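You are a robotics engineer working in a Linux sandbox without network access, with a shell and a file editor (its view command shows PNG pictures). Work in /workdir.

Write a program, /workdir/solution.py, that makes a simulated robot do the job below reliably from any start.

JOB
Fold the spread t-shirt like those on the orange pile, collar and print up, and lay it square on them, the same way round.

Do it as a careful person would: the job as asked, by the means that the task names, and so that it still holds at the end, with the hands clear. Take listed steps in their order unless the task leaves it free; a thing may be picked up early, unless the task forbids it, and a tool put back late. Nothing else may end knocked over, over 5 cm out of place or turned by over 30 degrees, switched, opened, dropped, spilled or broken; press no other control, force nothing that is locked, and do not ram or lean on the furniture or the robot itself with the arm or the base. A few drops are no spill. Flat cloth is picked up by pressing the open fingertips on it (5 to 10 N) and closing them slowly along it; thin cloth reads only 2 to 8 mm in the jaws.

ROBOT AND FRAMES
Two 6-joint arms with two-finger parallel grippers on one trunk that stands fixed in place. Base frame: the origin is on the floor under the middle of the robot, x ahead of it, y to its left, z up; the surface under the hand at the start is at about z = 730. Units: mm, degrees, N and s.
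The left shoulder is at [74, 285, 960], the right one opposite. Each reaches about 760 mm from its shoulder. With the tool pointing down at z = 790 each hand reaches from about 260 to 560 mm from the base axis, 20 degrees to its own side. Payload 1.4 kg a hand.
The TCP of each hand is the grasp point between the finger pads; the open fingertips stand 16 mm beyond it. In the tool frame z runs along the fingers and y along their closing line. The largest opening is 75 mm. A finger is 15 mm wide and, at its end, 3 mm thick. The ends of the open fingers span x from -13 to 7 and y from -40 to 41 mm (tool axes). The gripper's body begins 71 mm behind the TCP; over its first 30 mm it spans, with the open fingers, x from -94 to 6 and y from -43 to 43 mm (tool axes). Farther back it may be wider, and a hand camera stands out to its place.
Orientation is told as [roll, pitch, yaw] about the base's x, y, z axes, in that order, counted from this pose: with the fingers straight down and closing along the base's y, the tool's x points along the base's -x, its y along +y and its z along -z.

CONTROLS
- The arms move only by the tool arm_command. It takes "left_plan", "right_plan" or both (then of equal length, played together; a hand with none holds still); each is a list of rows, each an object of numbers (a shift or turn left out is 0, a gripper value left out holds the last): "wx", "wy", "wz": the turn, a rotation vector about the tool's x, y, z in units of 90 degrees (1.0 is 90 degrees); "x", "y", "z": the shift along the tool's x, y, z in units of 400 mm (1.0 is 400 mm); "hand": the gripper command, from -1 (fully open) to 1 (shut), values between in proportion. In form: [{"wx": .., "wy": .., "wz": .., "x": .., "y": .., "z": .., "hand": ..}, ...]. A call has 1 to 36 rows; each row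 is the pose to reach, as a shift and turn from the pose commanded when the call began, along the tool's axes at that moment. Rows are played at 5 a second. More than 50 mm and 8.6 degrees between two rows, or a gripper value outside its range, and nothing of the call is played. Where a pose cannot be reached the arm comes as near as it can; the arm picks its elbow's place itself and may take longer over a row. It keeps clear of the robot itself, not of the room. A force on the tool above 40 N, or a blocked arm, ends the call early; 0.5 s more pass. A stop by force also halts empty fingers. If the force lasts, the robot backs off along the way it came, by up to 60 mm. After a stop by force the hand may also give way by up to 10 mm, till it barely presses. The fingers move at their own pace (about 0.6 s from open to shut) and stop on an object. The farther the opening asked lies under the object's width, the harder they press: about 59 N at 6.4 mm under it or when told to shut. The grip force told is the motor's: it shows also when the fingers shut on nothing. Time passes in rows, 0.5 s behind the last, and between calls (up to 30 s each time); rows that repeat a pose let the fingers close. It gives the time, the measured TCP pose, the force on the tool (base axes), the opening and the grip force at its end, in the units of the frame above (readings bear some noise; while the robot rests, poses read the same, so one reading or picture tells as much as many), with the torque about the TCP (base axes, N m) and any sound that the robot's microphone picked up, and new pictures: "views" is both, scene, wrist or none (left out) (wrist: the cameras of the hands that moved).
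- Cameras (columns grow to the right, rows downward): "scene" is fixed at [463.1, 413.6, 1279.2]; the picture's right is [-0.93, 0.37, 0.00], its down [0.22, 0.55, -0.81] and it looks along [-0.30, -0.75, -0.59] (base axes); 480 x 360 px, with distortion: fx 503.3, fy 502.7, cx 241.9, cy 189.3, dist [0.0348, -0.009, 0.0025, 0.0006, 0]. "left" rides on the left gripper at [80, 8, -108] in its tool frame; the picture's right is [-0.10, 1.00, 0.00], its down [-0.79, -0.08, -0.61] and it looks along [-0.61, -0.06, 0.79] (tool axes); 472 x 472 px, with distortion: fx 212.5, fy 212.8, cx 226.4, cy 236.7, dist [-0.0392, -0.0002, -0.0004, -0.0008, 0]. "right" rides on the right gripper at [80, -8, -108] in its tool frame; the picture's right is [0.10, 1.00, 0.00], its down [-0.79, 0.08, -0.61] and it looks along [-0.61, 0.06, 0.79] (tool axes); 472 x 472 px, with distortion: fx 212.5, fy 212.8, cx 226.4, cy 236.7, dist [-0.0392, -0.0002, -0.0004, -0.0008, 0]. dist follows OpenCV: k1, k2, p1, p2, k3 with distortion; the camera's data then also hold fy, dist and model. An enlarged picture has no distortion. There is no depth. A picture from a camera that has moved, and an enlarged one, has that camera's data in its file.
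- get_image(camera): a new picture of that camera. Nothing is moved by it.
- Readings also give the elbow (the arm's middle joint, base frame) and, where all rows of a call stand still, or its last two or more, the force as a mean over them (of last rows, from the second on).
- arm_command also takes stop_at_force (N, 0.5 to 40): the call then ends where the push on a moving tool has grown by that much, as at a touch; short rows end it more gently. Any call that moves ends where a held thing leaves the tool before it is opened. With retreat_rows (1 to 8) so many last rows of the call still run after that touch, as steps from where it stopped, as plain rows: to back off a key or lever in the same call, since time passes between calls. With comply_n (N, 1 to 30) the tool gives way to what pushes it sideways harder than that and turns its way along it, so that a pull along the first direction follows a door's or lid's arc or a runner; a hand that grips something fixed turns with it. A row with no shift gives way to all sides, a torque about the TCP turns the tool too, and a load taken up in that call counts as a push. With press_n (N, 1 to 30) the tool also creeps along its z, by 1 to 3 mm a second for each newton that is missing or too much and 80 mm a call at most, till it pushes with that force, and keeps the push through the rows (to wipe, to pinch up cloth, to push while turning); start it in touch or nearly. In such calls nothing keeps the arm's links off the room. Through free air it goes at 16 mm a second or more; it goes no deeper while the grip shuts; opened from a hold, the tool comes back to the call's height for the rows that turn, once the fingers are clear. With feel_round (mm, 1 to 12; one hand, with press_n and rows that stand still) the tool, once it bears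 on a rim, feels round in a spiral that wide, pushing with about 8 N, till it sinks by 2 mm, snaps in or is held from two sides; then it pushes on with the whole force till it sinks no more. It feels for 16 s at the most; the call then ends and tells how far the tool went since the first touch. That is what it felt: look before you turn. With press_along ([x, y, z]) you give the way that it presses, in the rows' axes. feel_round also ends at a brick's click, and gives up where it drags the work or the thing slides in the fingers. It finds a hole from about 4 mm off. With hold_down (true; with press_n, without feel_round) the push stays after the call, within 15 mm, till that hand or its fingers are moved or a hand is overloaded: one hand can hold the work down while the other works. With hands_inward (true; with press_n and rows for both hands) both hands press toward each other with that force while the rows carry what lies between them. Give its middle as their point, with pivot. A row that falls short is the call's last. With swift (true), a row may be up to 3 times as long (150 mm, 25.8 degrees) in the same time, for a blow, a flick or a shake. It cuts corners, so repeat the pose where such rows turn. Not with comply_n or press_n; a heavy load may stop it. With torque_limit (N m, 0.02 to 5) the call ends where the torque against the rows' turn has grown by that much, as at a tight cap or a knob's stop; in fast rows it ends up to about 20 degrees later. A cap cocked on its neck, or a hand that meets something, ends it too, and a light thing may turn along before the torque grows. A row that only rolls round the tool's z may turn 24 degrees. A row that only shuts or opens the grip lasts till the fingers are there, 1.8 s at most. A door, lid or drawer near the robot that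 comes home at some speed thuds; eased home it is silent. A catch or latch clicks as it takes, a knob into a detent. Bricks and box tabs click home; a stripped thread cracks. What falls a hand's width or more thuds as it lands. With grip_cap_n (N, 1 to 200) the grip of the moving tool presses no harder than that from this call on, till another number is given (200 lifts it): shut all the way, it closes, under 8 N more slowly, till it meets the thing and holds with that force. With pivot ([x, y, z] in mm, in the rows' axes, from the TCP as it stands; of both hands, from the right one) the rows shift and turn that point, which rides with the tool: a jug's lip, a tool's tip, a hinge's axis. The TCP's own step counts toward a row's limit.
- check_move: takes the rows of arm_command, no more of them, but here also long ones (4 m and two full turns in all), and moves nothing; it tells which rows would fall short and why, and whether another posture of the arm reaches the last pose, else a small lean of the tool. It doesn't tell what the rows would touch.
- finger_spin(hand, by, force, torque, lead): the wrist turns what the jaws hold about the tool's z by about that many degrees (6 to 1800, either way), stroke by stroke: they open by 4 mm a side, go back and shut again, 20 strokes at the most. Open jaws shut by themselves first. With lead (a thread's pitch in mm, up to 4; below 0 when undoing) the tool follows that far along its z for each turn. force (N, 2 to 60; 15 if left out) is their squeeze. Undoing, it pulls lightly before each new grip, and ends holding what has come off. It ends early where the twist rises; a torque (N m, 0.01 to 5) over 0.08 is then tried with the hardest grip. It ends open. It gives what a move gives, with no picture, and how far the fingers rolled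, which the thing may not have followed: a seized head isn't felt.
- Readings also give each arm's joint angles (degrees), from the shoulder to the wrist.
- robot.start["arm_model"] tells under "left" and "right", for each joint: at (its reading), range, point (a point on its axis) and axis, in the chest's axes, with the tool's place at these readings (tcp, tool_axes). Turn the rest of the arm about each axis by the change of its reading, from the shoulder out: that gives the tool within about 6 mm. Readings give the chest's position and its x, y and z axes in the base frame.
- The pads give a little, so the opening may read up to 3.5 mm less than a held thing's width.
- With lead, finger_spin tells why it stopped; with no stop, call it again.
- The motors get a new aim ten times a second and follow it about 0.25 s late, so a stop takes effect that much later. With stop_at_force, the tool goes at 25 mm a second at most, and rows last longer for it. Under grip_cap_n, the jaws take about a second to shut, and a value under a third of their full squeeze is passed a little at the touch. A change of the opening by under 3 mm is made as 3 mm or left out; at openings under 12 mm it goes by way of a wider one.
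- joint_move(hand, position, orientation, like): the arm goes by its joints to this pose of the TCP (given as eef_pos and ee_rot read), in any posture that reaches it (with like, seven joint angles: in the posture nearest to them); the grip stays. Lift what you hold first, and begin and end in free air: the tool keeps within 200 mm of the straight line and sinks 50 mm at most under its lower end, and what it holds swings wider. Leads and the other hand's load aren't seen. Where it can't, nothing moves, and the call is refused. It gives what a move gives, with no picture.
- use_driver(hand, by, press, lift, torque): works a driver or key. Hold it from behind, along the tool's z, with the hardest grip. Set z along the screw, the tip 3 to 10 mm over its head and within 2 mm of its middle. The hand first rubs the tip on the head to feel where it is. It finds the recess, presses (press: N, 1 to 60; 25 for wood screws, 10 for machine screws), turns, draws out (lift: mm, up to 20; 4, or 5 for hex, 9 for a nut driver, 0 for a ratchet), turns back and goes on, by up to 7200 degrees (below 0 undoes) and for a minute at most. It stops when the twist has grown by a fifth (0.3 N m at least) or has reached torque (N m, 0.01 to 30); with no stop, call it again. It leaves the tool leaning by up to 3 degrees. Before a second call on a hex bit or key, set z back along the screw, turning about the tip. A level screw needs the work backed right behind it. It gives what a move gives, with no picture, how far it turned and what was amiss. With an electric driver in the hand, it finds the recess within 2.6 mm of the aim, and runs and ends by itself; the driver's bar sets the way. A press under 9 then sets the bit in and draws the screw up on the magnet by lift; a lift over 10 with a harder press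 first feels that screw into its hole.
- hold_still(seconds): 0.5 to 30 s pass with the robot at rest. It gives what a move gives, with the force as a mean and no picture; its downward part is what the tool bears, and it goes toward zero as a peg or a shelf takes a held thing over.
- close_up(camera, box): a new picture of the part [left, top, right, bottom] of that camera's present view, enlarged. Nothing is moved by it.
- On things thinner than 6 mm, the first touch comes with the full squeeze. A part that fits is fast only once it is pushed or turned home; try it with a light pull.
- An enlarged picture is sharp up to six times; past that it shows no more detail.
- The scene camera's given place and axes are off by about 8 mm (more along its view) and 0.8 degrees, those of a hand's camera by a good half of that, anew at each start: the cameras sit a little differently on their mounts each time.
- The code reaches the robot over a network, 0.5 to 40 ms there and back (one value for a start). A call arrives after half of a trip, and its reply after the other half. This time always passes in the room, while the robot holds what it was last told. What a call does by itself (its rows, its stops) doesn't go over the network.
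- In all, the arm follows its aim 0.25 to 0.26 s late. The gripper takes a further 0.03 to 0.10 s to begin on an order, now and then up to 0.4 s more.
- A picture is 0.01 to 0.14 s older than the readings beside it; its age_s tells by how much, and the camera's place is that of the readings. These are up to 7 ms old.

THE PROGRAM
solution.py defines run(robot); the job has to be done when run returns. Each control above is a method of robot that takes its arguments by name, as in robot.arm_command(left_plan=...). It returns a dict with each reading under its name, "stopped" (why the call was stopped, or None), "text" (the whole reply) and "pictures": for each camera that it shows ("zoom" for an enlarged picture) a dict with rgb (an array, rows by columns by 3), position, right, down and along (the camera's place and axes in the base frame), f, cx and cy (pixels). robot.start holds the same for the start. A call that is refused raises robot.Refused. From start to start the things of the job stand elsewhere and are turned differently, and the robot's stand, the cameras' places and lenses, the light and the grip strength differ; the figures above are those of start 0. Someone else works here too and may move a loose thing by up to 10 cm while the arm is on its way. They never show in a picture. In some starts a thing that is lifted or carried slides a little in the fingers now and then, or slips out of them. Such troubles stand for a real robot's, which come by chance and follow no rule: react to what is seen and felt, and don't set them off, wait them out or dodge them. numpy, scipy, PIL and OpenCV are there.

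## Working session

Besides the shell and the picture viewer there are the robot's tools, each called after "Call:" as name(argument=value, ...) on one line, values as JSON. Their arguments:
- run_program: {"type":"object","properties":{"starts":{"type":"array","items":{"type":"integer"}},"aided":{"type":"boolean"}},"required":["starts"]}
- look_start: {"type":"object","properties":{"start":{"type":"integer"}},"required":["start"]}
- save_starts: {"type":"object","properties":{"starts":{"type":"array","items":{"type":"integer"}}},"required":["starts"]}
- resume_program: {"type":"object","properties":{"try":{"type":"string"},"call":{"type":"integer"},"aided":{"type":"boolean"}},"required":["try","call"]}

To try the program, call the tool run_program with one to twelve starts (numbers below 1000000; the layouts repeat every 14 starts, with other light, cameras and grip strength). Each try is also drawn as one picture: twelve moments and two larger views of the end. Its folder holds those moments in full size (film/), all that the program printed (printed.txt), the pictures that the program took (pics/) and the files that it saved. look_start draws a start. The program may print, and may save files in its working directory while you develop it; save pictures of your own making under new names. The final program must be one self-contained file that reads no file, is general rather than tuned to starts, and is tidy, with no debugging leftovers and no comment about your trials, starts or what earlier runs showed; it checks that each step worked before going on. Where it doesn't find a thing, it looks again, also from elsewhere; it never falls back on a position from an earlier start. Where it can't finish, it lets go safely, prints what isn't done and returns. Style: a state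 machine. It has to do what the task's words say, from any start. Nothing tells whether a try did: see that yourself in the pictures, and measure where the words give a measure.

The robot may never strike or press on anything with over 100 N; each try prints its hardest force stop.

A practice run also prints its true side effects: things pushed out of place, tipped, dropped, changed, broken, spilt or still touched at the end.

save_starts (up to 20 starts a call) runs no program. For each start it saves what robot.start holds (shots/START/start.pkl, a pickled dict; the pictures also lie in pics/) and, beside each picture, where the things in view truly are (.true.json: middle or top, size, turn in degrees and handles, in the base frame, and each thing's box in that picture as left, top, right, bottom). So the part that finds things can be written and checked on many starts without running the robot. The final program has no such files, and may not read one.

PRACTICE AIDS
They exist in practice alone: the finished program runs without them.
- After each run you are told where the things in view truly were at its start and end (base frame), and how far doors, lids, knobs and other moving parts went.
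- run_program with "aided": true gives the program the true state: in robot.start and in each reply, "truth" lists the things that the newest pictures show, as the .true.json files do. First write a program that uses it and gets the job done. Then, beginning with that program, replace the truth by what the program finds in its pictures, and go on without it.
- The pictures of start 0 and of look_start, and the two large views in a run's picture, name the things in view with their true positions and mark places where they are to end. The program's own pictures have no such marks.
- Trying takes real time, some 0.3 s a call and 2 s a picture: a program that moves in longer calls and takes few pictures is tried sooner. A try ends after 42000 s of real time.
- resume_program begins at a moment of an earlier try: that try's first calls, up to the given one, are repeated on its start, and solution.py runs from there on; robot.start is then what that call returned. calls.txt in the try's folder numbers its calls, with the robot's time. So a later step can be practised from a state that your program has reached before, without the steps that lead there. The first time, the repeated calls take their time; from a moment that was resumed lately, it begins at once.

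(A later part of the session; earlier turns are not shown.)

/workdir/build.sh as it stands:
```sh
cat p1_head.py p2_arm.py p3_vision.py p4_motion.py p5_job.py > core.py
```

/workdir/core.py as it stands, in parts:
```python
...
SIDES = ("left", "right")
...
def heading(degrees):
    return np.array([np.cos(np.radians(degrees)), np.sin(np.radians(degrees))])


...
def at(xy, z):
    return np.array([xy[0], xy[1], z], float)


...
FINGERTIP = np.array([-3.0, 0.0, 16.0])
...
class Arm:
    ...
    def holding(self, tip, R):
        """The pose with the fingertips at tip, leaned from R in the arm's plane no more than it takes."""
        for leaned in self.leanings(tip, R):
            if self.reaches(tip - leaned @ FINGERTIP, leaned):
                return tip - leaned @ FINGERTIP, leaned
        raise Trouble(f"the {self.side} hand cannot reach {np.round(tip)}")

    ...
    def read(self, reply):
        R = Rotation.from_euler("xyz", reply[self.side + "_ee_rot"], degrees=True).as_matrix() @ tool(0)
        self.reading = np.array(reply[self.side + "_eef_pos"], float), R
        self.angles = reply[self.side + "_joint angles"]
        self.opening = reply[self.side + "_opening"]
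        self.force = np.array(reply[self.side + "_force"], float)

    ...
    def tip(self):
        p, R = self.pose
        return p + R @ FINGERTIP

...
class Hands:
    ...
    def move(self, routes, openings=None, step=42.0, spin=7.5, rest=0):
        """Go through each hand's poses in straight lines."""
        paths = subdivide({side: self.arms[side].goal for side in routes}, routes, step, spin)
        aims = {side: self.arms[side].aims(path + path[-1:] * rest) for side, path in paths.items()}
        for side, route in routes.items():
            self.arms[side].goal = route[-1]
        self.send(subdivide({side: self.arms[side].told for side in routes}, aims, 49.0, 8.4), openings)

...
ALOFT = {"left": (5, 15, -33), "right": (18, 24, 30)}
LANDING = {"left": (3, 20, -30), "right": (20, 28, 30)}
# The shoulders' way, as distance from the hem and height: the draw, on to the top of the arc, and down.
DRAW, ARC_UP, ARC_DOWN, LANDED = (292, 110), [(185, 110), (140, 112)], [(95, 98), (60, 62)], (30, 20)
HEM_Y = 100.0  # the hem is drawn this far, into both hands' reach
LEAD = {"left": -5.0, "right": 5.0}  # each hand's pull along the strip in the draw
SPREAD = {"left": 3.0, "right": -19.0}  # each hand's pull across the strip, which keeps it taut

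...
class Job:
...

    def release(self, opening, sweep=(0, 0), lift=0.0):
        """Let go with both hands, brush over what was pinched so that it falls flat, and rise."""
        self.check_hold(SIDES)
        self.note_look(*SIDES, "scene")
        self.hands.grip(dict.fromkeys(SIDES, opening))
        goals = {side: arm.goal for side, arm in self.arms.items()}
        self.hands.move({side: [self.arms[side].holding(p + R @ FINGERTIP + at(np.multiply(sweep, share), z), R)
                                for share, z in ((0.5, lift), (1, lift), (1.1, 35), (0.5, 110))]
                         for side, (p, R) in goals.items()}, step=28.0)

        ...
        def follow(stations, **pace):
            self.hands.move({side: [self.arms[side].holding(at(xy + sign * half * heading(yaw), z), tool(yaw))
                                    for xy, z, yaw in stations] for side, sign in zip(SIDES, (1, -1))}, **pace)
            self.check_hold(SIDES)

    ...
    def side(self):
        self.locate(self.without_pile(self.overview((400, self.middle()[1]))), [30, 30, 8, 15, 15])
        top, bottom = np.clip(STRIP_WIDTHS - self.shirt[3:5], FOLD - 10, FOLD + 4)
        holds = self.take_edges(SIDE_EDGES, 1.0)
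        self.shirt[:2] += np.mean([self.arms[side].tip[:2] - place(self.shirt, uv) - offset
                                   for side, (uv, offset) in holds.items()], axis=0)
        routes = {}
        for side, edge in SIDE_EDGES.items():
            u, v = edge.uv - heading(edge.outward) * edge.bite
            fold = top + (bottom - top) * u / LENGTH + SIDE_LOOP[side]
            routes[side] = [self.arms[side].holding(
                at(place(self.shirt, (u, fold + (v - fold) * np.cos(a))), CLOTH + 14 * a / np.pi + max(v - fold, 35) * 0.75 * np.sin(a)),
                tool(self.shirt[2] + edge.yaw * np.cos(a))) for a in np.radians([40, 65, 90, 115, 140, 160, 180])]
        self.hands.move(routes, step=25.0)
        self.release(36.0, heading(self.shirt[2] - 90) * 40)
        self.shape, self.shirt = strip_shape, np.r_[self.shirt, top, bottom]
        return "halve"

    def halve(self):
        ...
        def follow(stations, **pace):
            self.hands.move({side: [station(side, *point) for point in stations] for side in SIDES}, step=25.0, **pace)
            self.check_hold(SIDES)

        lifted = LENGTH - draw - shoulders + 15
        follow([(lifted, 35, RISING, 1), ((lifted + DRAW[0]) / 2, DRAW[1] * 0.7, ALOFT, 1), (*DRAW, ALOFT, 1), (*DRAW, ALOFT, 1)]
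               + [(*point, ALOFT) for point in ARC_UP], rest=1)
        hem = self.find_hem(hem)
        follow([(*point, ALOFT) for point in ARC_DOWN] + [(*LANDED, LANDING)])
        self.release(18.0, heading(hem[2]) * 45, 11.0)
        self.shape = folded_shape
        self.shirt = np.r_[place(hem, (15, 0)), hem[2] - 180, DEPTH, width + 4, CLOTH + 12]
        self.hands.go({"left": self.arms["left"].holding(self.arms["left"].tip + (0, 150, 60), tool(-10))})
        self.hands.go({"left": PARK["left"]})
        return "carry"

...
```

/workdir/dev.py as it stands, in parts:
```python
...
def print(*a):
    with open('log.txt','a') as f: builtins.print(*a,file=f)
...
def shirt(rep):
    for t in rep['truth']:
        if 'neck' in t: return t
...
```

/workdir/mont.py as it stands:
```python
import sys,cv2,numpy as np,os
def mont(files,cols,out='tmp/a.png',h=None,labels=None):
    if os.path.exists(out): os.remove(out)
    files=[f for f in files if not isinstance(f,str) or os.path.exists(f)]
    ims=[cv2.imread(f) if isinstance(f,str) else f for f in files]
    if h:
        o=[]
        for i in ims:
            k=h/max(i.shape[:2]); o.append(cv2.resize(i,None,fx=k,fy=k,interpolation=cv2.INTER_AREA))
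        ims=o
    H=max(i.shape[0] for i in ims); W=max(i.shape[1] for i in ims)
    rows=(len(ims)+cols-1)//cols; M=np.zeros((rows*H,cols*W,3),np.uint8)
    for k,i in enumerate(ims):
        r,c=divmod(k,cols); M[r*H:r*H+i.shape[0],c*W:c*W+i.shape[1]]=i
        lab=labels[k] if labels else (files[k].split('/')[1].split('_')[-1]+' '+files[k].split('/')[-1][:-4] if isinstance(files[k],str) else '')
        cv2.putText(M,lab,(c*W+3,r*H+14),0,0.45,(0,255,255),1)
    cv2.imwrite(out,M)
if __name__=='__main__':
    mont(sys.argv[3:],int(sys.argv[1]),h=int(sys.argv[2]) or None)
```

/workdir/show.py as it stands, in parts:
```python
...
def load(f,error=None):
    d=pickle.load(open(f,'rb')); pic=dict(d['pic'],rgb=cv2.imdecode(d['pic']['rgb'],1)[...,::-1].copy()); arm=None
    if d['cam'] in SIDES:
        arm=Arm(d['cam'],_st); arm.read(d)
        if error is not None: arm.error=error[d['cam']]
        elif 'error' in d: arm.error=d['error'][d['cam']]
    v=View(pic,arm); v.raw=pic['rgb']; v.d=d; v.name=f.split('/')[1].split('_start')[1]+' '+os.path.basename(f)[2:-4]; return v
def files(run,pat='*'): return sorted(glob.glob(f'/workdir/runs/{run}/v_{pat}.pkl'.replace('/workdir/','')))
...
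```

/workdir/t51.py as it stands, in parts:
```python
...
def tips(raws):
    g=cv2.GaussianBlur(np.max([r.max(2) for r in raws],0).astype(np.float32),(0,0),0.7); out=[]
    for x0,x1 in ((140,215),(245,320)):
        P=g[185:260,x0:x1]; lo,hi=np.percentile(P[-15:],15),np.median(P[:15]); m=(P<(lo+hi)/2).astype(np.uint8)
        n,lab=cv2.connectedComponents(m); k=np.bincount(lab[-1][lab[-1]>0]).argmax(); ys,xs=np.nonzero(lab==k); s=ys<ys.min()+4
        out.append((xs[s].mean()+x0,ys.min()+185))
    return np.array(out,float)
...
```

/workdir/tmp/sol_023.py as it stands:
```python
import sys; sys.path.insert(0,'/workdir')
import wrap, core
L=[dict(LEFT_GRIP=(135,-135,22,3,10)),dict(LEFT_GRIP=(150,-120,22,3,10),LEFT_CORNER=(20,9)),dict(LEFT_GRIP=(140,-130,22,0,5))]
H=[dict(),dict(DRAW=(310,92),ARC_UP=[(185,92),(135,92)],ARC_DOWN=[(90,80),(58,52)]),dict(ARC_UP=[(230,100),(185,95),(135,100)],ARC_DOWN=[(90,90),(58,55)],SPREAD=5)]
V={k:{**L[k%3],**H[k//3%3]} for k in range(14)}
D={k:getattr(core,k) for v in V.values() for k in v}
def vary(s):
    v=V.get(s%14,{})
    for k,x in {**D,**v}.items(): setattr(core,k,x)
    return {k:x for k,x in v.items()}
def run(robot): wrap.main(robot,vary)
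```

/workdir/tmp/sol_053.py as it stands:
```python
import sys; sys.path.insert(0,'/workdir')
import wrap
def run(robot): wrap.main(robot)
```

```bash
cd /workdir && cat t47.py | head -40; cat > t61.py <<'EOF'
# hem drag during the halving: t61.py RUN...
import sys,glob,re,numpy as np
np.set_printoptions(precision=0,suppress=True,linewidth=200)
def T(l):
    g=[np.array(x.split(),float) for x in re.findall(r'\[([^\]]*)\]',l)]
    return dict(mid=g[0],neck=g[1],hem=g[2].reshape(2,2),slv=g[3].reshape(2,2))
for run in sys.argv[1:]:
  for d in sorted(glob.glob(f'runs/{run}_start*')):
    L=open(d+'/log.txt').read().split('\n')
    try: i=[k for k,l in enumerate(L) if l.startswith('  > hem')][0]
    except IndexError: continue
    j=[k for k,l in enumerate(L) if k>i and l.startswith('== ')][0]
    g=[l for l in L[:i] if '> grips' in l][-1]; g=np.array(' '.join(re.findall(r'\[([^\]]*)\]',g)).split(),float)
    top=[T(l) for l in L[:i] if ' T mid' in l][-1]; after=[T(l) for l in L[i:j] if ' T mid' in l]
    hem=np.array(re.findall(r'\[([^\]]*)\]',L[i])[0].split(),float)
    land=[l for l in L[i:j] if ' tip[' in l][0]; tips=np.array([x.split(',') for x in re.findall(r'tip\[([^\]]*)\]',land)],float); op=re.findall(r'op ([\d.]+)',land)
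    a=after[0]; b=after[-1]
    srt=lambda h:h[np.argsort(top['hem'][:,0])]
    print(d[5:],'grips u %2.0f %2.0f v %3.0f %3.0f'%(g[0],g[4],g[1],g[5]),'op',*op,'hemfit',hem,'-true',hem[:2]-top['hem'].mean(0),'tips-hem',(tips[:,:2]-hem[:2]).ravel(),'drag',(srt(a['hem'])-srt(top['hem'])).ravel(),'rel',(srt(b['hem'])-srt(a['hem'])).ravel(),'neck-hem',b['neck'][:2]-b['hem'].mean(0))
EOF
python t61.py 050 066 067
```

```text
# neck's lateral offset in the shirt's own box, stage by stage (aided runs)
import sys,pickle,glob,numpy as np
def T(f): return [t for t in pickle.load(open(f,'rb'))['truth'] if 'neck' in t]
def own(s):
    c=np.array(s['corners'])[:,:2]; m=c.mean(0); n=np.array(s['neck'][:2])-m
    e=[c[1]-c[0],c[2]-c[1]]; e=[x/np.linalg.norm(x) for x in e]; L=[np.linalg.norm(c[1]-c[0]),np.linalg.norm(c[2]-c[1])]
    k=int(abs(n@e[1])>abs(n@e[0])); u=e[k]*np.sign(n@e[k]); v=np.array([-u[1],u[0]])
    h=np.array(s['own_corners'])[:2,:2]-m
    return '%3.0fx%3.0f a%4.0f n%4.0f,%3.0f h%4.0f,%3.0f t%3.0f'%(L[k],L[1-k],np.degrees(np.arctan2(u[1],u[0])),n@u,n@v,(h@u).mean(),(h@v).mean(),s['top_z']-(791 if s['centre'][2]>780 else 730))
for run in sys.argv[1:]:
  for d in sorted(glob.glob(f'runs/{run}_start*'),key=lambda d:int(d.split('start')[1])):
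    out=[]
    for pat,k in (('halve_left',0),('carry_right',2),('smooth_right',0),('inspect_right',0)):
        f=sorted(glob.glob(d+f'/v_*{pat}.pkl'))
        s=T(f[k]) if len(f)>k else []
        out.append(own(s[0]) if s else '-')
    print(d.split('start')[1].rjust(3),' | '.join(out))
050_start148 grips u 35 37 v  58 -61 op 2.5 3.8 hemfit [495. 103.  89.] -true [10.  2.] tips-hem [-65. -27.  68. -30.] drag [-1.  2. -4.  4.] rel [ 0.  4. -1.  4.] neck-hem [12.  1.]
050_start149 grips u 37 38 v  64 -61 op 2.5 2.9 hemfit [465. 104.  90.] -true [-4.  8.] tips-hem [-73. -29.  70. -32.] drag [-6.  6. -7. 12.] rel [2. 2. 5. 1.] neck-hem [ 8. -8.]
050_start150 grips u 35 45 v  62 -67 op 2.1 3.6 hemfit [514.  96.  79.] -true [-2.  6.] tips-hem [-75. -10.  62. -46.] drag [2. 5. 3. 5.] rel [7. 2. 6. 1.] neck-hem [-8.  7.]
050_start151 grips u 42 34 v  78 -52 op 2.6 2.9 hemfit [494.  97.  86.] -true [2. 4.] tips-hem [-73. -26.  70. -33.] drag [-1.  3. -8.  8.] rel [ 4.  3. -1.  2.] neck-hem [14.  6.]
050_start152 grips u 33 39 v  57 -63 op 2.6 3.2 hemfit [495.  96.  90.] -true [-1. -5.] tips-hem [-68. -27.  66. -32.] drag [ 1.  4. -5.  7.] rel [2. 3. 6. 2.] neck-hem [  4. -32.]
050_start153 grips u 36 41 v  56 -66 op 2.3 3.6 hemfit [499.  99.  91.] -true [ 1. 13.] tips-hem [-67. -27.  70. -27.] drag [4. 5. 1. 4.] rel [-3.  3.  1.  2.] neck-hem [-5.  2.]
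050_start154 grips u 35 38 v  63 -66 op 2.6 2.9 hemfit [482. 105.  93.] -true [ 23. -12.] tips-hem [-68. -33.  77. -27.] drag [-1.  7. -1.  8.] rel [-1.  5.  0.  4.] neck-hem [ 20. -18.]
050_start155 grips u 37 37 v  65 -63 op 2.4 2.7 hemfit [480. 107.  92.] -true [12. -4.] tips-hem [-69. -32.  76. -27.] drag [-2.  2. -2.  4.] rel [2. 6. 3. 3.] neck-hem [  5. -12.]
050_start157 grips u 38 37 v  62 -56 op 2.5 2.5 hemfit [478. 106.  96.] -true [7. 2.] tips-hem [-63. -36.  65. -25.] drag [-12.   3.  -9.   8.] rel [3. 4. 6. 1.] neck-hem [0. 4.]
050_start158 grips u 35 37 v  56 -63 op 2.2 2.9 hemfit [476.  97.  98.] -true [-3. -4.] tips-hem [-62. -36.  72. -20.] drag [-2.  3. -3.  4.] rel [ 1.  0. -1.  1.] neck-hem [-9. 14.]
050_start159 grips u 34 36 v  64 -60 op 1.9 3.4 hemfit [501.  98.  87.] -true [ 9. -2.] tips-hem [-72. -26.  66. -34.] drag [-2.  5. -6.  6.] rel [-1.  6.  1.  4.] neck-hem [ 5. -1.]
066_start114 grips u 40 36 v  68 -55 op 2.2 3.3 hemfit [488. 103.  90.] -true [25. -1.] tips-hem [-65. -32.  73. -30.] drag [ 2.  0. -1.  4.] rel [-10.   8. -14.  16.] neck-hem [33. -4.]
066_start116 grips u 37 34 v  45 -61 op 2.9 2.4 hemfit [466.  92.  97.] -true [  5. -12.] tips-hem [-55. -37.  64. -24.] drag [ 0.  1. -2.  2.] rel [1. 3. 1. 2.] neck-hem [-10.  -4.]
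066_start139 grips u 36 42 v  58 -66 op 2.6 2.9 hemfit [474.  98.  90.] -true [-3.  8.] tips-hem [-68. -28.  72. -29.] drag [4. 7. 4. 4.] rel [2. 4. 1. 5.] neck-hem [-7. -2.]
066_start140 grips u 37 35 v  48 -60 op 3.4 2.4 hemfit [481.  96.  91.] -true [ 9. -7.] tips-hem [-61. -34.  60. -30.] drag [-1.  4. -3.  2.] rel [0. 3. 0. 3.] neck-hem [ 0. -8.]
066_start148 grips u 35 38 v  49 -65 op 2.9 4.0 hemfit [464.  95.  99.] -true [14.  2.] tips-hem [-56. -38.  72. -22.] drag [ 4.  9. -1.  5.] rel [-2.  3. -1.  7.] neck-hem [-4. -4.]
066_start149 grips u 39 40 v  59 -63 op 2.2 3.6 hemfit [479. 104.  88.] -true [-8. 11.] tips-hem [-71. -27.  65. -35.] drag [-2.  8.  0. 10.] rel [1. 3. 1. 4.] neck-hem [-18.  10.]
066_start150 grips u 38 41 v  74 -63 op 2.1 3.9 hemfit [504.  96.  83.] -true [0. 2.] tips-hem [-75. -20.  72. -42.] drag [ 5.  9. -2. 12.] rel [-2.  7. -4. 10.] neck-hem [3. 4.]
066_start152 grips u 34 37 v  55 -63 op 3.8 3.2 hemfit [482. 105.  92.] -true [ 2. -6.] tips-hem [-64. -31.  68. -29.] drag [-2.  3. -1.  2.] rel [-4.  4. -1.  4.] neck-hem [-16. -12.]
066_start153 grips u 38 40 v  64 -66 op 3.2 4.0 hemfit [499. 100.  93.] -true [ 1. 14.] tips-hem [-69. -33.  76. -26.] drag [4. 5. 0. 5.] rel [ 0.  3. -1.  4.] neck-hem [0. 0.]
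066_start154 grips u 34 39 v  55 -67 op 2.2 2.6 hemfit [469. 101.  99.] -true [ 19. -10.] tips-hem [-58. -40.  79. -20.] drag [ -3.  13. -10.  17.] rel [ -8.   4. -13.   8.] neck-hem [ 28. -26.]
066_start156 grips u 40 35 v  65 -53 op 1.8 3.3 hemfit [479. 101.  98.] -true [3. 7.] tips-hem [-67. -41.  73. -20.] drag [-2.  5. -8.  7.] rel [-6. -1. -3.  5.] neck-hem [17.  1.]
066_start157 grips u 38 35 v  64 -58 op 2.5 4.0 hemfit [475.  94.  96.] -true [12.  2.] tips-hem [-61. -36.  68. -22.] drag [3. 2. 0. 0.] rel [6. 5. 4. 5.] neck-hem [5. 6.]
067_start160 grips u 36 36 v  63 -58 op 2.1 3.9 hemfit [493.  95.  94.] -true [-16.  -4.] tips-hem [-67. -34.  68. -26.] drag [1. 1. 0. 1.] rel [ 0.  1. -1.  1.] neck-hem [-10.  12.]
067_start161 grips u 44 37 v  58 -58 op 3.7 2.2 hemfit [504.  88.  86.] -true [-12.   2.] tips-hem [-66. -28.  65. -35.] drag [-4. 10. -6. 12.] rel [1. 3. 0. 2.] neck-hem [-24.   8.]
067_start162 grips u 38 40 v  58 -64 op 2.3 4.2 hemfit [484.  95.  96.] -true [19.  4.] tips-hem [-60. -35.  77. -25.] drag [-3.  4. -3.  7.] rel [-1.  1. -2.  3.] neck-hem [12.  4.]
067_start163 grips u 34 38 v  61 -64 op 2.2 3.0 hemfit [501.  96.  85.] -true [-4.  5.] tips-hem [-67. -22.  64. -41.] drag [-1.  2. -5.  6.] rel [-3.  6. -3. 10.] neck-hem [ 3. 18.]
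067_start164 grips u 41 39 v  77 -62 op 2.0 3.2 hemfit [502. 109.  88.] -true [-2. 10.] tips-hem [-73. -28.  84. -36.] drag [-7. 17. -6. 32.] rel [0. 3. 1. 5.] neck-hem [16. -2.]
067_start165 grips u 39 36 v  63 -60 op 2.3 2.1 hemfit [465.  96.  91.] -true [2. 3.] tips-hem [-67. -31.  69. -29.] drag [-2.  9. -1. 14.] rel [ 1.  3. -5.  3.] neck-hem [-4.  4.]
067_start166 grips u 33 36 v  62 -54 op 2.0 3.3 hemfit [502. 102.  92.] -true [ 1. -8.] tips-hem [-60. -30.  69. -28.] drag [-7.  5. -8.  7.] rel [-9. 13. -3. 10.] neck-hem [  6. -28.]
067_start167 grips u 34 40 v  56 -64 op 2.4 3.1 hemfit [489.  89.  91.] -true [-3.  9.] tips-hem [-66. -27.  67. -31.] drag [-5.  9. -9. 15.] rel [-1.  3. -2.  4.] neck-hem [-8. 17.]
067_start168 grips u 37 39 v  42 -70 op 2.9 2.3 hemfit [484.  95.  97.] -true [8. 1.] tips-hem [-52. -37.  74. -23.] drag [-2.  6. -2. 11.] rel [ 0.  2. -3.  1.] neck-hem [-6.  5.]
067_start169 grips u 36 36 v  63 -54 op 2.2 2.2 hemfit [493.  95.  91.] -true [7. 5.] tips-hem [-66. -32.  64. -32.] drag [-1.  4. -5. 13.] rel [3. 3. 0. 3.] neck-hem [-7. 16.]
067_start170 grips u 40 39 v  44 -52 op 3.9 2.7 hemfit [493.  93.  94.] -true [22. 11.] tips-hem [-47. -33.  56. -28.] drag [ 0.  1. -7. 11.] rel [-16.   5. -18.  16.] neck-hem [42. -9.]
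067_start171 grips u 40 34 v  65 -47 op 2.3 3.1 hemfit [504.  97.  90.] -true [-2. -3.] tips-hem [-54. -32.  64. -28.] drag [ 1.  6. -5. 11.] rel [-4.  8. -4. 11.] neck-hem [ 3. 25.]
```

```bash
cd /workdir && cat t60.py t48.py show.py; grep -n "H0\|H1\|ARC" tmp/sol_023.py | head
```

```text
# side and halve sequences: t60.py RUN starts
from show import *
run=sys.argv[1]; ims=[];lab=[]
for s in sys.argv[2:]:
    d=f'{run}_start{s}'
    S=files(d,'*side_*'); H=files(d,'*halve_*'); C=files(d,'*carry_right')
    ims.append(cv2.resize(top([load(f) for f in S[:2]],735,250,650,-170,350,2),(300,231))); lab.append(s+' flipped')
    ims.append(cv2.resize(load([f for f in S if 'right' in f][-1]).raw[0:290,50:410,::-1],(300,231))); lab.append(s+' side release')
    ims.append(cv2.resize(top([load(f) for f in H[:2]],737,300,700,-170,350,2),(300,231))); lab.append(s+' strip')
    L=[f for f in H if 'left' in f]; R=[f for f in H if 'right' in f]
    for f in [R[-2],L[-2],L[-1],R[-1],C[2]]:
        v=load(f); ims.append(cv2.resize(v.raw[0:290,50:410,::-1],(300,231))); lab.append(v.name)
    for f in files(d,'*lay_right'):
        v=load(f); ims.append(cv2.resize(v.raw[0:290,50:410,::-1],(300,231))); lab.append(v.name)
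mont(ims,5,labels=lab)
# end state from above with the truth's box (white), +15 mm (red), pile's stated box (cyan): t48.py RUN [starts]
from show import *
run=sys.argv[1]; ims=[];lab=[]
for d in sorted(glob.glob(f'runs/{run}_start*'),key=lambda d:int(d.split('start')[1])):
    d=d[5:]
    if len(sys.argv)>2 and d.split('start')[1] not in sys.argv[2:]: continue
    es=files(d,'*inspect_right'); c=files(d,'*_right')
    if not es: continue
    T=[t for f in c for t in pickle.load(open(f,'rb')).get('truth') or [] if 'size' in t]
    p=max(T[::-1],key=lambda t:t['centre'][2]); pc=np.array(p['centre'][:2])
    v=load(es[-2]); r=.8
    im=top([v],808,pc[0]-145,pc[0]+145,pc[1]-140,pc[1]+140,r)
    def px(P): return np.c_[(pc[1]+140-P[:,1])/r,(pc[0]+145-P[:,0])/r].astype(np.int32)
    t=[t for t in v.d['truth'] if 'neck' in t][0]; C=np.array(t['corners'])[:,:2]; m=C.mean(0)
    a,b=C[1]-C[0],C[2]-C[1]; G=np.array([m+s*(a/2+15*unit(a))+q*(b/2+15*unit(b)) for s,q in((-1,-1),(1,-1),(1,1),(-1,1))])
    cv2.polylines(im,[px(C)],True,(255,255,255)); cv2.polylines(im,[px(G)],True,(0,0,255))
    for P in [t['neck']]+t['own_corners'][:2]: cv2.circle(im,tuple(px(np.array([P[:2]]))[0].tolist()),3,(0,255,0),-1)
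    ims.append(im); lab.append('%s top %d'%(d.replace('_start',' '),t['top_z']-791))
mont(ims,4,labels=lab)
import pickle,glob,sys,os,cv2,numpy as np
from core import *
from mont import mont
np.set_printoptions(precision=1,suppress=True,linewidth=200)
_st=pickle.load(open('/workdir/shots/0/start.pkl','rb'))
def load(f,error=None):
    d=pickle.load(open(f,'rb')); pic=dict(d['pic'],rgb=cv2.imdecode(d['pic']['rgb'],1)[...,::-1].copy()); arm=None
    if d['cam'] in SIDES:
        arm=Arm(d['cam'],_st); arm.read(d)
        if error is not None: arm.error=error[d['cam']]
        elif 'error' in d: arm.error=d['error'][d['cam']]
    v=View(pic,arm); v.raw=pic['rgb']; v.d=d; v.name=f.split('/')[1].split('_start')[1]+' '+os.path.basename(f)[2:-4]; return v
def files(run,pat='*'): return sorted(glob.glob(f'/workdir/runs/{run}/v_{pat}.pkl'.replace('/workdir/','')))
def draw(v,shapes=(),edges=True):
    im=v.raw[...,::-1].copy()
    if edges and len(v.edge):
        for p in v.pixels(v.ground(v.edge,733),733): cv2.circle(im,(int(round(p[0])),int(round(p[1]))),1,(0,255,0),-1)
    for poly,z in shapes:
        pts=np.vstack([np.linspace(a,b,12) for a,b in zip(poly,np.roll(poly,-1,0))]); px=v.pixels(pts,z)
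        for a,b in zip(px[:-1],px[1:]):
            if a[0]!=-9 and b[0]!=-9: cv2.line(im,tuple(np.round(a).astype(int).tolist()),tuple(np.round(b).astype(int).tolist()),(255,255,0),1)
    return im
def top(views,z,x0,x1,y0,y1,res=1.0):
    """orthophoto, +x up, +y left; each point from the view that sees it most steeply"""
    xy=np.stack(np.meshgrid(np.arange(x1,x0,-res),np.arange(y1,y0,-res),indexing='ij'),-1).astype(float)
    out=np.zeros(xy.shape[:2]+(3,),np.uint8); best=np.full(xy.shape[:2],1e9)
    for v in views:
        px=v.pixels(xy,z); im=cv2.remap(v.raw,px[...,0],px[...,1],cv2.INTER_LINEAR); seen=cv2.remap(1-v.hidden,px[...,0],px[...,1],cv2.INTER_NEAREST)>0
        d=np.linalg.norm(xy-v.camera()[0][:2],axis=2); m=seen&(d<best); out[m]=im[m][:,::-1]; best[m]=d[m]
    return out
if __name__=='__main__':
    vs=[load(f) for a in sys.argv[3:] for f in files(*a.split(':'))]
    mont([v.raw[...,::-1] for v in vs],int(sys.argv[1]),h=int(sys.argv[2]) or None,labels=[v.name for v in vs])
4:H=[dict(),dict(DRAW=(310,92),ARC_UP=[(185,92),(135,92)],ARC_DOWN=[(90,80),(58,52)]),dict(ARC_UP=[(230,100),(185,95),(135,100)],ARC_DOWN=[(90,90),(58,55)],SPREAD=5)]
```

```bash
cd /workdir && cat > t62.py <<'EOF'
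# bundles from above (aided runs): t62.py RUN [starts]
from show import *
run=sys.argv[1]; ims=[];lab=[]
for d in sorted(glob.glob(f'runs/{run}_start*'),key=lambda d:int(d.split('start')[1])):
    d=d[5:]
    if len(sys.argv)>2 and d.split('start')[1] not in sys.argv[2:]: continue
    C=files(d,'*carry_right')
    if len(C)<3: continue
    v=load(C[2]); t=[t for t in v.d['truth'] if 'neck' in t][0]; pc=np.array(t['centre'][:2]); r=.7
    im=top([v],748,pc[0]-120,pc[0]+120,pc[1]-130,pc[1]+130,r)
    def px(P): return np.c_[(pc[1]+130-P[:,1])/r,(pc[0]+120-P[:,0])/r].astype(np.int32)
    for P in [t['neck']]+t['own_corners'][:2]: cv2.circle(im,tuple(px(np.array([P[:2]]))[0].tolist()),3,(0,255,0),-1)
    ims.append(im); lab.append('%s top %d'%(d.replace('_start',' '),t['top_z']-730))
mont(ims,4,labels=lab)
EOF
python t62.py 067
```

```text
(no output)
```

View /workdir/tmp/a.png

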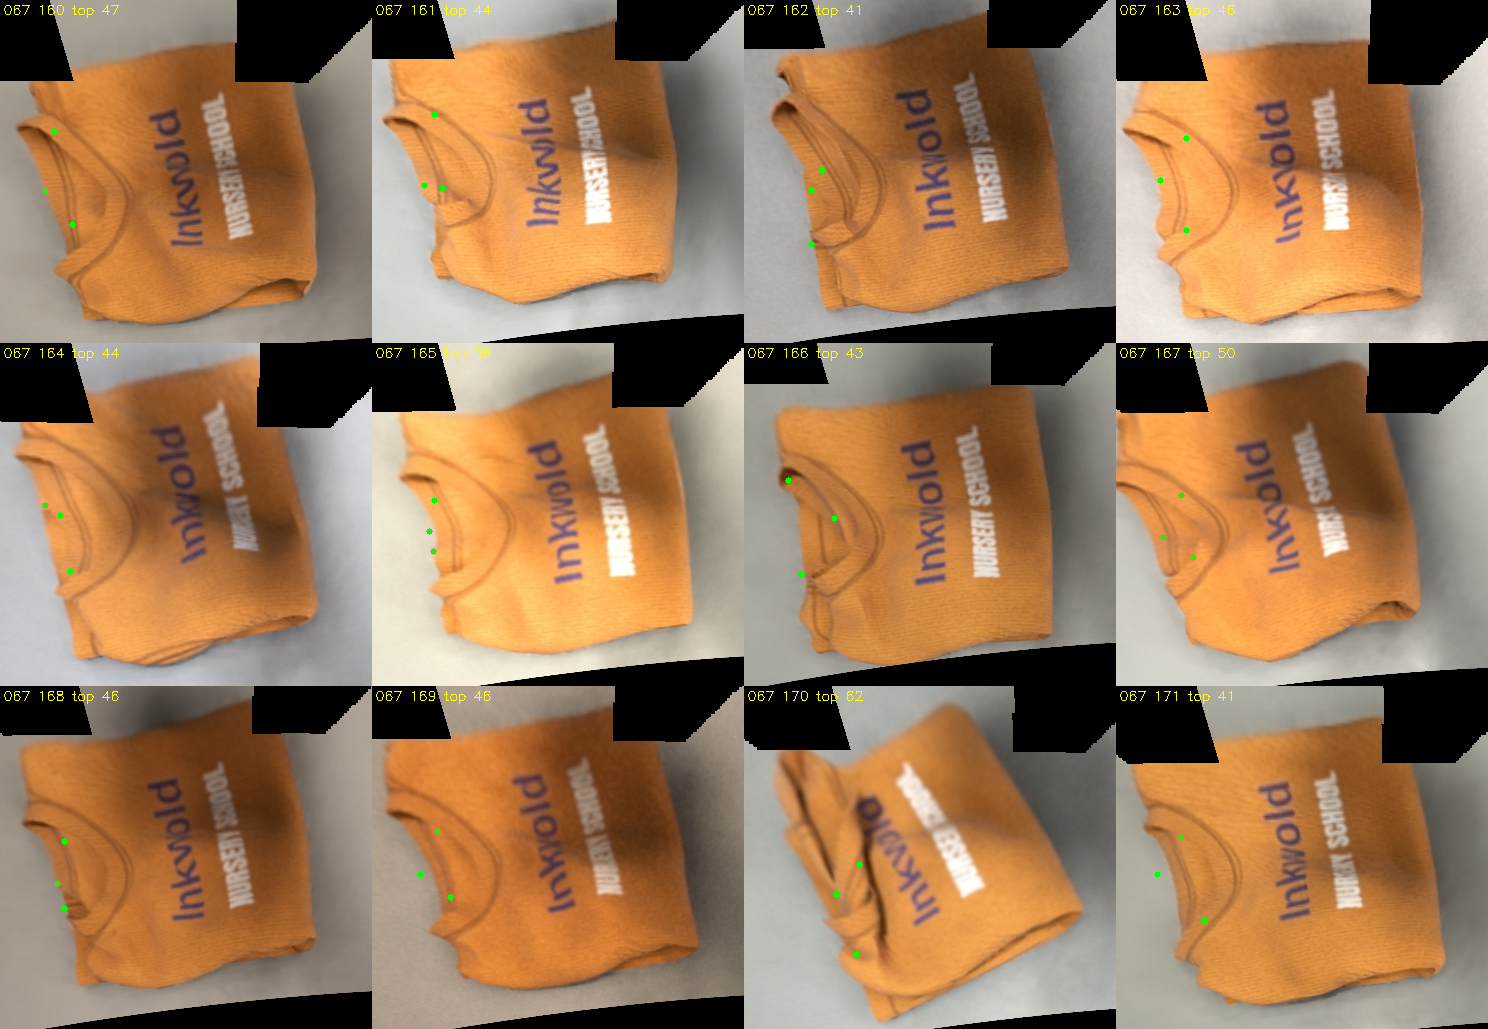

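```bash
cd /workdir && python - <<'EOF'
s=open('p5_job.py').read()
def rep(a,b):
    global s
    assert s.count(a)==1,(a,s.count(a)); s=s.replace(a,b)
rep('DRAW, ARC_UP, ARC_DOWN, LANDED = (292, 110), [(185, 110), (140, 112)], [(95, 98), (60, 62)], (30, 20)',
    'DRAW, ARC_UP, ARC_DOWN, LANDED = (292, 110), [(185, 110), (140, 114)], [(100, 120), (64, 90), (40, 52)], (33, 20)')
rep('SPREAD = {"left": 3.0, "right": -19.0}  # each hand\'s pull across the strip, which keeps it taut',
    'SPREAD = {"left": 4.0, "right": -17.0}  # each hand\'s pull across the strip, which keeps it taut\nBRUSH = {"left": 30.0, "right": -15.0}  # the directions in which the hands brush the shoulders flat')
rep('follow([(*point, ALOFT) for point in ARC_DOWN] + [(*LANDED, LANDING)])','follow([(*point, ALOFT, -0.5) for point in ARC_DOWN] + [(*LANDED, LANDING, -0.5)])')
rep('self.release(18.0, heading(hem[2]) * 45, 11.0)','self.release(18.0, [heading(hem[2] + BRUSH[side]) * 45 for side in SIDES], 14.0)')
rep('self.release(36.0, heading(self.shirt[2] - 90) * 40)','self.release(36.0, [heading(self.shirt[2] - 90) * 40] * 2)')
rep('def release(self, opening, sweep=(0, 0), lift=0.0):','def release(self, opening, sweeps=((0, 0), (0, 0)), lift=0.0):')
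rep('''        goals = {side: arm.goal for side, arm in self.arms.items()}
        self.hands.move({side: [self.arms[side].holding(p + R @ FINGERTIP + at(np.multiply(sweep, share), z), R)
                                for share, z in ((0.5, lift), (1, lift), (1.1, 35), (0.5, 110))]
                         for side, (p, R) in goals.items()}, step=28.0)''',
'''        goals = [self.arms[side].goal for side in SIDES]
        self.hands.move({side: [self.arms[side].holding(p + R @ FINGERTIP + at(np.multiply(sweep, share), z), R)
                                for share, z in ((0.5, lift), (1, lift), (1.1, 35), (0.5, 110))]
                         for side, sweep, (p, R) in zip(SIDES, sweeps, goals)}, step=28.0)''')
open('p5_job.py','w').write(s)
EOF
sh build.sh && cp core.py tmp/core_068.py && timeout 500 python mock.py q 2>&1 | tail -20
```

```text
Done: the shirt lies on the pile, its size off by 3 mm and its edges by up to 3 mm
4 t=201 calls 131 pics 45 survey:47 shift:163 flip:69 side:55 halve:39 carry:297 lay:494 smooth:499 inspect:533
Done: the shirt lies on the pile, its size off by 3 mm and its edges by up to 3 mm
5 t=197 calls 129 pics 45 survey:74 shift:172 flip:77 side:56 halve:35 carry:291 lay:467 smooth:480 inspect:528
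Done: the shirt lies on the pile, its size off by 2 mm and its edges by up to 2 mm
6 t=199 calls 131 pics 45 survey:82 shift:174 flip:56 side:57 halve:35 carry:287 lay:493 smooth:500 inspect:514
Done: the shirt lies on the pile, its size off by 3 mm and its edges by up to 2 mm
7 t=206 calls 138 pics 46 survey:54 shift:167 flip:78 side:57 halve:26 carry:290 lay:491 smooth:500 inspect:518
Done: the shirt lies on the pile, its size off by 3 mm and its edges by up to 2 mm
8 t=210 calls 140 pics 48 survey:58 shift:128 flip:76 side:54 halve:33 carry:285 lay:455 smooth:468 inspect:531
Done: the shirt lies on the pile, its size off by 3 mm and its edges by up to 2 mm
9 t=204 calls 134 pics 45 survey:46 shift:164 flip:86 side:57 halve:33 carry:282 lay:500 smooth:506 inspect:533
Done: the shirt lies on the pile, its size off by 3 mm and its edges by up to 2 mm
10 t=194 calls 129 pics 45 survey:60 shift:169 flip:81 side:57 halve:31 carry:279 lay:535 smooth:535 inspect:533
Done: the shirt lies on the pile, its size off by 3 mm and its edges by up to 2 mm
11 t=213 calls 141 pics 48 survey:67 shift:170 flip:102 side:55 halve:34 carry:286 lay:441 smooth:457 inspect:528
Done: the shirt lies on the pile, its size off by 3 mm and its edges by up to 2 mm
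12 t=203 calls 134 pics 45 survey:43 shift:163 flip:71 side:56 halve:33 carry:284 lay:503 smooth:511 inspect:532
Done: the shirt lies on the pile, its size off by 2 mm and its edges by up to 1 mm
13 t=203 calls 133 pics 45 survey:40 shift:155 flip:81 side:56 halve:35 carry:281 lay:498 smooth:504 inspect:533
```

```bash
cd /workdir && cp tmp/sol_053.py solution.py
```

```text
(no output)
```

Call:
run_program(starts=[160,161,162,163,164,165,166,167,168,169,170,171], aided=true)

```text
start 160: the program ran to its end; ended at 227 s after 193 calls; force stops 0; side effects: none; picture: runs/068_start160/film.png
truly, at the start (base frame, mm): orange t-shirt middle [501.0, 123.0, 732.0], its own corners (two of the hem, then the upper outer ends) [[678.0, -60.0, 732.0], [729.0, 237.0, 732.0], [440.0, 366.0, 733.0], [363.0, -87.0, 733.0]], the middle of its top edge [324.0, 153.0, 732.0], 100% lying open; folded orange t-shirt middle [412.0, -321.0, 781.0], turned -90.0 degrees; folded orange t-shirt middle [418.0, -323.0, 760.0], turned -89.0 degrees; folded orange t-shirt middle [412.0, -318.0, 740.0], turned -91.0 degrees
truly, at the end (base frame, mm): orange t-shirt middle [396.0, -320.0, 802.0], its own corners (two of the hem, then the upper outer ends) [[481.0, -295.0, 801.0], [473.0, -364.0, 798.0], [457.0, -296.0, 800.0], [386.0, -293.0, 798.0]], the middle of its top edge [493.0, -322.0, 793.0], 29% lying open; folded orange t-shirt middle [412.0, -321.0, 781.0], turned -90.0 degrees; folded orange t-shirt middle [418.0, -323.0, 760.0], turned -89.0 degrees; folded orange t-shirt middle [412.0, -318.0, 740.0], turned -91.0 degrees
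Done: the shirt lies on the pile, its size off by 13 mm and its edges by up to 13 mm
end None t=227 real=1393

start 161: the program ran to its end; ended at 212 s after 179 calls; force stops 0; side effects: none; picture: runs/068_start161/film.png
truly, at the start (base frame, mm): orange t-shirt middle [429.0, 78.0, 732.0], its own corners (two of the hem, then the upper outer ends) [[627.0, -81.0, 732.0], [641.0, 219.0, 732.0], [338.0, 312.0, 733.0], [318.0, -148.0, 733.0]], the middle of its top edge [249.0, 86.0, 732.0], 100% lying open; folded orange t-shirt middle [312.0, -371.0, 781.0], turned -90.0 degrees; folded orange t-shirt middle [318.0, -373.0, 760.0], turned -89.0 degrees; folded orange t-shirt middle [312.0, -368.0, 740.0], turned -91.0 degrees
truly, at the end (base frame, mm): orange t-shirt middle [311.0, -375.0, 802.0], its own corners (two of the hem, then the upper outer ends) [[403.0, -353.0, 802.0], [391.0, -413.0, 797.0], [344.0, -328.0, 806.0], [348.0, -377.0, 796.0]], the middle of its top edge [401.0, -379.0, 799.0], 29% lying open; folded orange t-shirt middle [312.0, -371.0, 781.0], turned -90.0 degrees; folded orange t-shirt middle [318.0, -373.0, 760.0], turned -89.0 degrees; folded orange t-shirt middle [312.0, -368.0, 740.0], turned -91.0 degrees
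Done: the shirt lies on the pile, its size off by 15 mm and its edges by up to 10 mm
end None t=212 real=1257

start 162: the program ran to its end; ended at 213 s after 185 calls; force stops 0; side effects: none; picture: runs/068_start162/film.png
truly, at the start (base frame, mm): orange t-shirt middle [467.0, -4.0, 732.0], its own corners (two of the hem, then the upper outer ends) [[635.0, -195.0, 732.0], [700.0, 99.0, 732.0], [418.0, 242.0, 733.0], [319.0, -207.0, 733.0]], the middle of its top edge [291.0, 35.0, 732.0], 100% lying open; folded orange t-shirt middle [362.0, -421.0, 781.0], turned -90.0 degrees; folded orange t-shirt middle [368.0, -423.0, 760.0], turned -89.0 degrees; folded orange t-shirt middle [362.0, -418.0, 740.0], turned -91.0 degrees
truly, at the end (base frame, mm): orange t-shirt middle [347.0, -420.0, 802.0], its own corners (two of the hem, then the upper outer ends) [[445.0, -387.0, 801.0], [439.0, -440.0, 800.0], [372.0, -387.0, 801.0], [309.0, -381.0, 799.0]], the middle of its top edge [431.0, -427.0, 796.0], 29% lying open; folded orange t-shirt middle [362.0, -421.0, 781.0], turned -90.0 degrees; folded orange t-shirt middle [368.0, -423.0, 760.0], turned -89.0 degrees; folded orange t-shirt middle [362.0, -418.0, 740.0], turned -91.0 degrees
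Done: the shirt lies on the pile, its size off by 17 mm and its edges by up to 14 mm
end None t=213 real=1272

start 163: the program ran to its end; ended at 203 s after 176 calls; force stops 0; side effects: none; picture: runs/068_start163/film.png
truly, at the start (base frame, mm): orange t-shirt middle [432.0, -45.0, 732.0], its own corners (two of the hem, then the upper outer ends) [[616.0, -221.0, 732.0], [655.0, 78.0, 733.0], [362.0, 197.0, 733.0], [302.0, -260.0, 733.0]], the middle of its top edge [254.0, -21.0, 732.0], 100% lying open; folded orange t-shirt middle [312.0, -471.0, 781.0], turned -90.0 degrees; folded orange t-shirt middle [318.0, -473.0, 760.0], turned -89.0 degrees; folded orange t-shirt middle [312.0, -468.0, 740.0], turned -91.0 degrees
truly, at the end (base frame, mm): orange t-shirt middle [308.0, -474.0, 802.0], its own corners (two of the hem, then the upper outer ends) [[387.0, -468.0, 800.0], [389.0, -515.0, 799.0], [369.0, -454.0, 801.0], [288.0, -426.0, 804.0]], the middle of its top edge [397.0, -483.0, 798.0], 29% lying open; folded orange t-shirt middle [311.0, -472.0, 781.0], turned -90.0 degrees
Done: the shirt lies on the pile, its size off by 14 mm and its edges by up to 15 mm
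end None t=203 real=1254

start 164: the program ran to its end; ended at 232 s after 187 calls; force stops 0; side effects: none; picture: runs/068_start164/film.png
truly, at the start (base frame, mm): orange t-shirt middle [481.0, -89.0, 732.0], its own corners (two of the hem, then the upper outer ends) [[695.0, -227.0, 732.0], [677.0, 73.0, 732.0], [366.0, 134.0, 733.0], [394.0, -325.0, 733.0]], the middle of its top edge [301.0, -100.0, 732.0], 100% lying open; folded orange t-shirt middle [362.0, -521.0, 781.0], turned -90.0 degrees; folded orange t-shirt middle [368.0, -523.0, 760.0], turned -89.0 degrees; folded orange t-shirt middle [362.0, -518.0, 740.0], turned -91.0 degrees
truly, at the end (base frame, mm): orange t-shirt middle [357.0, -517.0, 802.0], its own corners (two of the hem, then the upper outer ends) [[449.0, -481.0, 802.0], [457.0, -537.0, 800.0], [403.0, -498.0, 805.0], [344.0, -495.0, 799.0]], the middle of its top edge [437.0, -530.0, 797.0], 31% lying open; folded orange t-shirt middle [362.0, -522.0, 781.0], turned -90.0 degrees; folded orange t-shirt middle [362.0, -518.0, 740.0], turned -91.0 degrees
Done: the shirt lies on the pile, its size off by 19 mm and its edges by up to 22 mm
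end None t=232 real=1511

start 165: the program ran to its end; ended at 225 s after 191 calls; force stops 0; side effects: none; picture: runs/068_start165/film.png
truly, at the start (base frame, mm): orange t-shirt middle [479.0, 92.0, 732.0], its own corners (two of the hem, then the upper outer ends) [[618.0, -120.0, 732.0], [723.0, 162.0, 732.0], [465.0, 344.0, 733.0], [303.0, -88.0, 733.0]], the middle of its top edge [310.0, 156.0, 732.0], 100% lying open; folded orange t-shirt middle [362.0, -371.0, 781.0], turned -90.0 degrees; folded orange t-shirt middle [368.0, -373.0, 760.0], turned -89.0 degrees; folded orange t-shirt middle [362.0, -368.0, 740.0], turned -91.0 degrees
truly, at the end (base frame, mm): orange t-shirt middle [351.0, -376.0, 802.0], its own corners (two of the hem, then the upper outer ends) [[441.0, -364.0, 802.0], [438.0, -417.0, 798.0], [398.0, -345.0, 802.0], [350.0, -355.0, 800.0]], the middle of its top edge [437.0, -378.0, 809.0], 28% lying open; folded orange t-shirt middle [362.0, -371.0, 781.0], turned -90.0 degrees; folded orange t-shirt middle [368.0, -373.0, 760.0], turned -89.0 degrees; folded orange t-shirt middle [362.0, -368.0, 740.0], turned -91.0 degrees
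Done: the shirt lies on the pile, its size off by 13 mm and its edges by up to 10 mm
end None t=225 real=1317

start 166: the program ran to its end; ended at 225 s after 181 calls; force stops 0; side effects: none; picture: runs/068_start166/film.png
truly, at the start (base frame, mm): orange t-shirt middle [428.0, 1.0, 732.0], its own corners (two of the hem, then the upper outer ends) [[590.0, -195.0, 732.0], [664.0, 97.0, 732.0], [387.0, 249.0, 733.0], [274.0, -197.0, 733.0]], the middle of its top edge [254.0, 45.0, 732.0], 100% lying open; folded orange t-shirt middle [312.0, -421.0, 781.0], turned -90.0 degrees; folded orange t-shirt middle [318.0, -423.0, 760.0], turned -89.0 degrees; folded orange t-shirt middle [312.0, -418.0, 740.0], turned -91.0 degrees
truly, at the end (base frame, mm): orange t-shirt middle [307.0, -427.0, 802.0], its own corners (two of the hem, then the upper outer ends) [[405.0, -383.0, 805.0], [393.0, -477.0, 798.0], [345.0, -388.0, 816.0], [319.0, -397.0, 799.0]], the middle of its top edge [390.0, -444.0, 798.0], 28% lying open; folded orange t-shirt middle [312.0, -421.0, 781.0], turned -90.0 degrees
Done: the shirt lies on the pile, its size off by 10 mm and its edges by up to 10 mm
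end None t=225 real=1387

start 167: the program ran to its end; ended at 208 s after 178 calls; force stops 0; side effects: none; picture: runs/068_start167/film.png
truly, at the start (base frame, mm): orange t-shirt middle [374.0, -90.0, 732.0], its own corners (two of the hem, then the upper outer ends) [[575.0, -247.0, 732.0], [584.0, 54.0, 732.0], [280.0, 143.0, 733.0], [266.0, -317.0, 733.0]], the middle of its top edge [194.0, -85.0, 732.0], 100% lying open; folded orange t-shirt middle [312.0, -471.0, 781.0], turned -90.0 degrees; folded orange t-shirt middle [318.0, -473.0, 760.0], turned -89.0 degrees; folded orange t-shirt middle [312.0, -468.0, 740.0], turned -91.0 degrees
truly, at the end (base frame, mm): orange t-shirt middle [307.0, -468.0, 802.0], its own corners (two of the hem, then the upper outer ends) [[387.0, -448.0, 809.0], [395.0, -502.0, 798.0], [355.0, -435.0, 810.0], [324.0, -467.0, 796.0]], the middle of its top edge [392.0, -472.0, 805.0], 28% lying open; folded orange t-shirt middle [311.0, -471.0, 781.0], turned -90.0 degrees
Done: the shirt lies on the pile, its size off by 9 mm and its edges by up to 14 mm
end None t=208 real=1298

start 168: the program ran to its end; ended at 205 s after 170 calls; force stops 0; side effects: none; picture: runs/068_start168/film.png
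truly, at the start (base frame, mm): orange t-shirt middle [420.0, -46.0, 732.0], its own corners (two of the hem, then the upper outer ends) [[610.0, -215.0, 732.0], [639.0, 84.0, 733.0], [342.0, 193.0, 733.0], [297.0, -265.0, 733.0]], the middle of its top edge [241.0, -28.0, 732.0], 100% lying open; folded orange t-shirt middle [312.0, -521.0, 781.0], turned -90.0 degrees; folded orange t-shirt middle [318.0, -523.0, 760.0], turned -89.0 degrees; folded orange t-shirt middle [312.0, -518.0, 740.0], turned -91.0 degrees
truly, at the end (base frame, mm): orange t-shirt middle [300.0, -519.0, 802.0], its own corners (two of the hem, then the upper outer ends) [[399.0, -497.0, 802.0], [391.0, -567.0, 799.0], [331.0, -479.0, 806.0], [344.0, -532.0, 802.0]], the middle of its top edge [385.0, -536.0, 800.0], 28% lying open; folded orange t-shirt middle [312.0, -521.0, 781.0], turned -90.0 degrees; folded orange t-shirt middle [318.0, -523.0, 760.0], turned -89.0 degrees; folded orange t-shirt middle [312.0, -518.0, 740.0], turned -91.0 degrees
Done: the shirt lies on the pile, its size off by 8 mm and its edges by up to 15 mm
end None t=205 real=1287

start 169: the program ran to its end; ended at 207 s after 178 calls; force stops 0; side effects: none; picture: runs/068_start169/film.png
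truly, at the start (base frame, mm): orange t-shirt middle [494.0, 42.0, 732.0], its own corners (two of the hem, then the upper outer ends) [[702.0, -105.0, 732.0], [697.0, 196.0, 732.0], [389.0, 270.0, 733.0], [397.0, -190.0, 733.0]], the middle of its top edge [314.0, 39.0, 732.0], 100% lying open; folded orange t-shirt middle [412.0, -371.0, 781.0], turned -90.0 degrees; folded orange t-shirt middle [419.0, -373.0, 760.0], turned -89.0 degrees; folded orange t-shirt middle [413.0, -368.0, 740.0], turned -91.0 degrees
truly, at the end (base frame, mm): orange t-shirt middle [404.0, -364.0, 802.0], its own corners (two of the hem, then the upper outer ends) [[491.0, -331.0, 800.0], [491.0, -397.0, 797.0], [445.0, -327.0, 801.0], [377.0, -339.0, 799.0]], the middle of its top edge [492.0, -352.0, 809.0], 28% lying open; folded orange t-shirt middle [412.0, -371.0, 781.0], turned -90.0 degrees; folded orange t-shirt middle [419.0, -373.0, 760.0], turned -89.0 degrees; folded orange t-shirt middle [413.0, -368.0, 740.0], turned -91.0 degrees
Done: the shirt lies on the pile, its size off by 14 mm and its edges by up to 22 mm
end None t=207 real=1223

start 170: the program ran to its end; ended at 206 s after 178 calls; force stops 0; side effects: none; picture: runs/068_start170/film.png
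truly, at the start (base frame, mm): orange t-shirt middle [397.0, 90.0, 732.0], its own corners (two of the hem, then the upper outer ends) [[622.0, -29.0, 732.0], [578.0, 269.0, 732.0], [264.0, 303.0, 733.0], [331.0, -152.0, 733.0]], the middle of its top edge [219.0, 64.0, 732.0], 100% lying open; folded orange t-shirt middle [312.0, -321.0, 781.0], turned -90.0 degrees; folded orange t-shirt middle [318.0, -323.0, 760.0], turned -89.0 degrees; folded orange t-shirt middle [312.0, -318.0, 740.0], turned -91.0 degrees
truly, at the end (base frame, mm): orange t-shirt middle [303.0, -326.0, 802.0], its own corners (two of the hem, then the upper outer ends) [[394.0, -302.0, 800.0], [388.0, -360.0, 798.0], [313.0, -271.0, 812.0], [318.0, -334.0, 800.0]], the middle of its top edge [394.0, -337.0, 799.0], 28% lying open; folded orange t-shirt middle [312.0, -321.0, 781.0], turned -90.0 degrees
Done: the shirt lies on the pile, its size off by 10 mm and its edges by up to 8 mm
end None t=206 real=1286

start 171: the program ran to its end; ended at 217 s after 191 calls; force stops 0; side effects: none; picture: runs/068_start171/film.png
truly, at the start (base frame, mm): orange t-shirt middle [526.0, 87.0, 732.0], its own corners (two of the hem, then the upper outer ends) [[709.0, -90.0, 732.0], [750.0, 209.0, 732.0], [458.0, 329.0, 733.0], [395.0, -127.0, 733.0]], the middle of its top edge [348.0, 112.0, 732.0], 100% lying open; folded orange t-shirt middle [412.0, -321.0, 781.0], turned -90.0 degrees; folded orange t-shirt middle [418.0, -323.0, 760.0], turned -89.0 degrees; folded orange t-shirt middle [412.0, -318.0, 740.0], turned -91.0 degrees
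truly, at the end (base frame, mm): orange t-shirt middle [404.0, -327.0, 804.0], its own corners (two of the hem, then the upper outer ends) [[488.0, -299.0, 803.0], [488.0, -367.0, 798.0], [439.0, -315.0, 803.0], [388.0, -291.0, 803.0]], the middle of its top edge [493.0, -346.0, 799.0], 27% lying open; folded orange t-shirt middle [412.0, -322.0, 781.0], turned -90.0 degrees; folded orange t-shirt middle [418.0, -323.0, 760.0], turned -89.0 degrees; folded orange t-shirt middle [412.0, -318.0, 740.0], turned -91.0 degrees
Done: the shirt lies on the pile, its size off by 11 mm and its edges by up to 10 mm
end None t=217 real=1263
```

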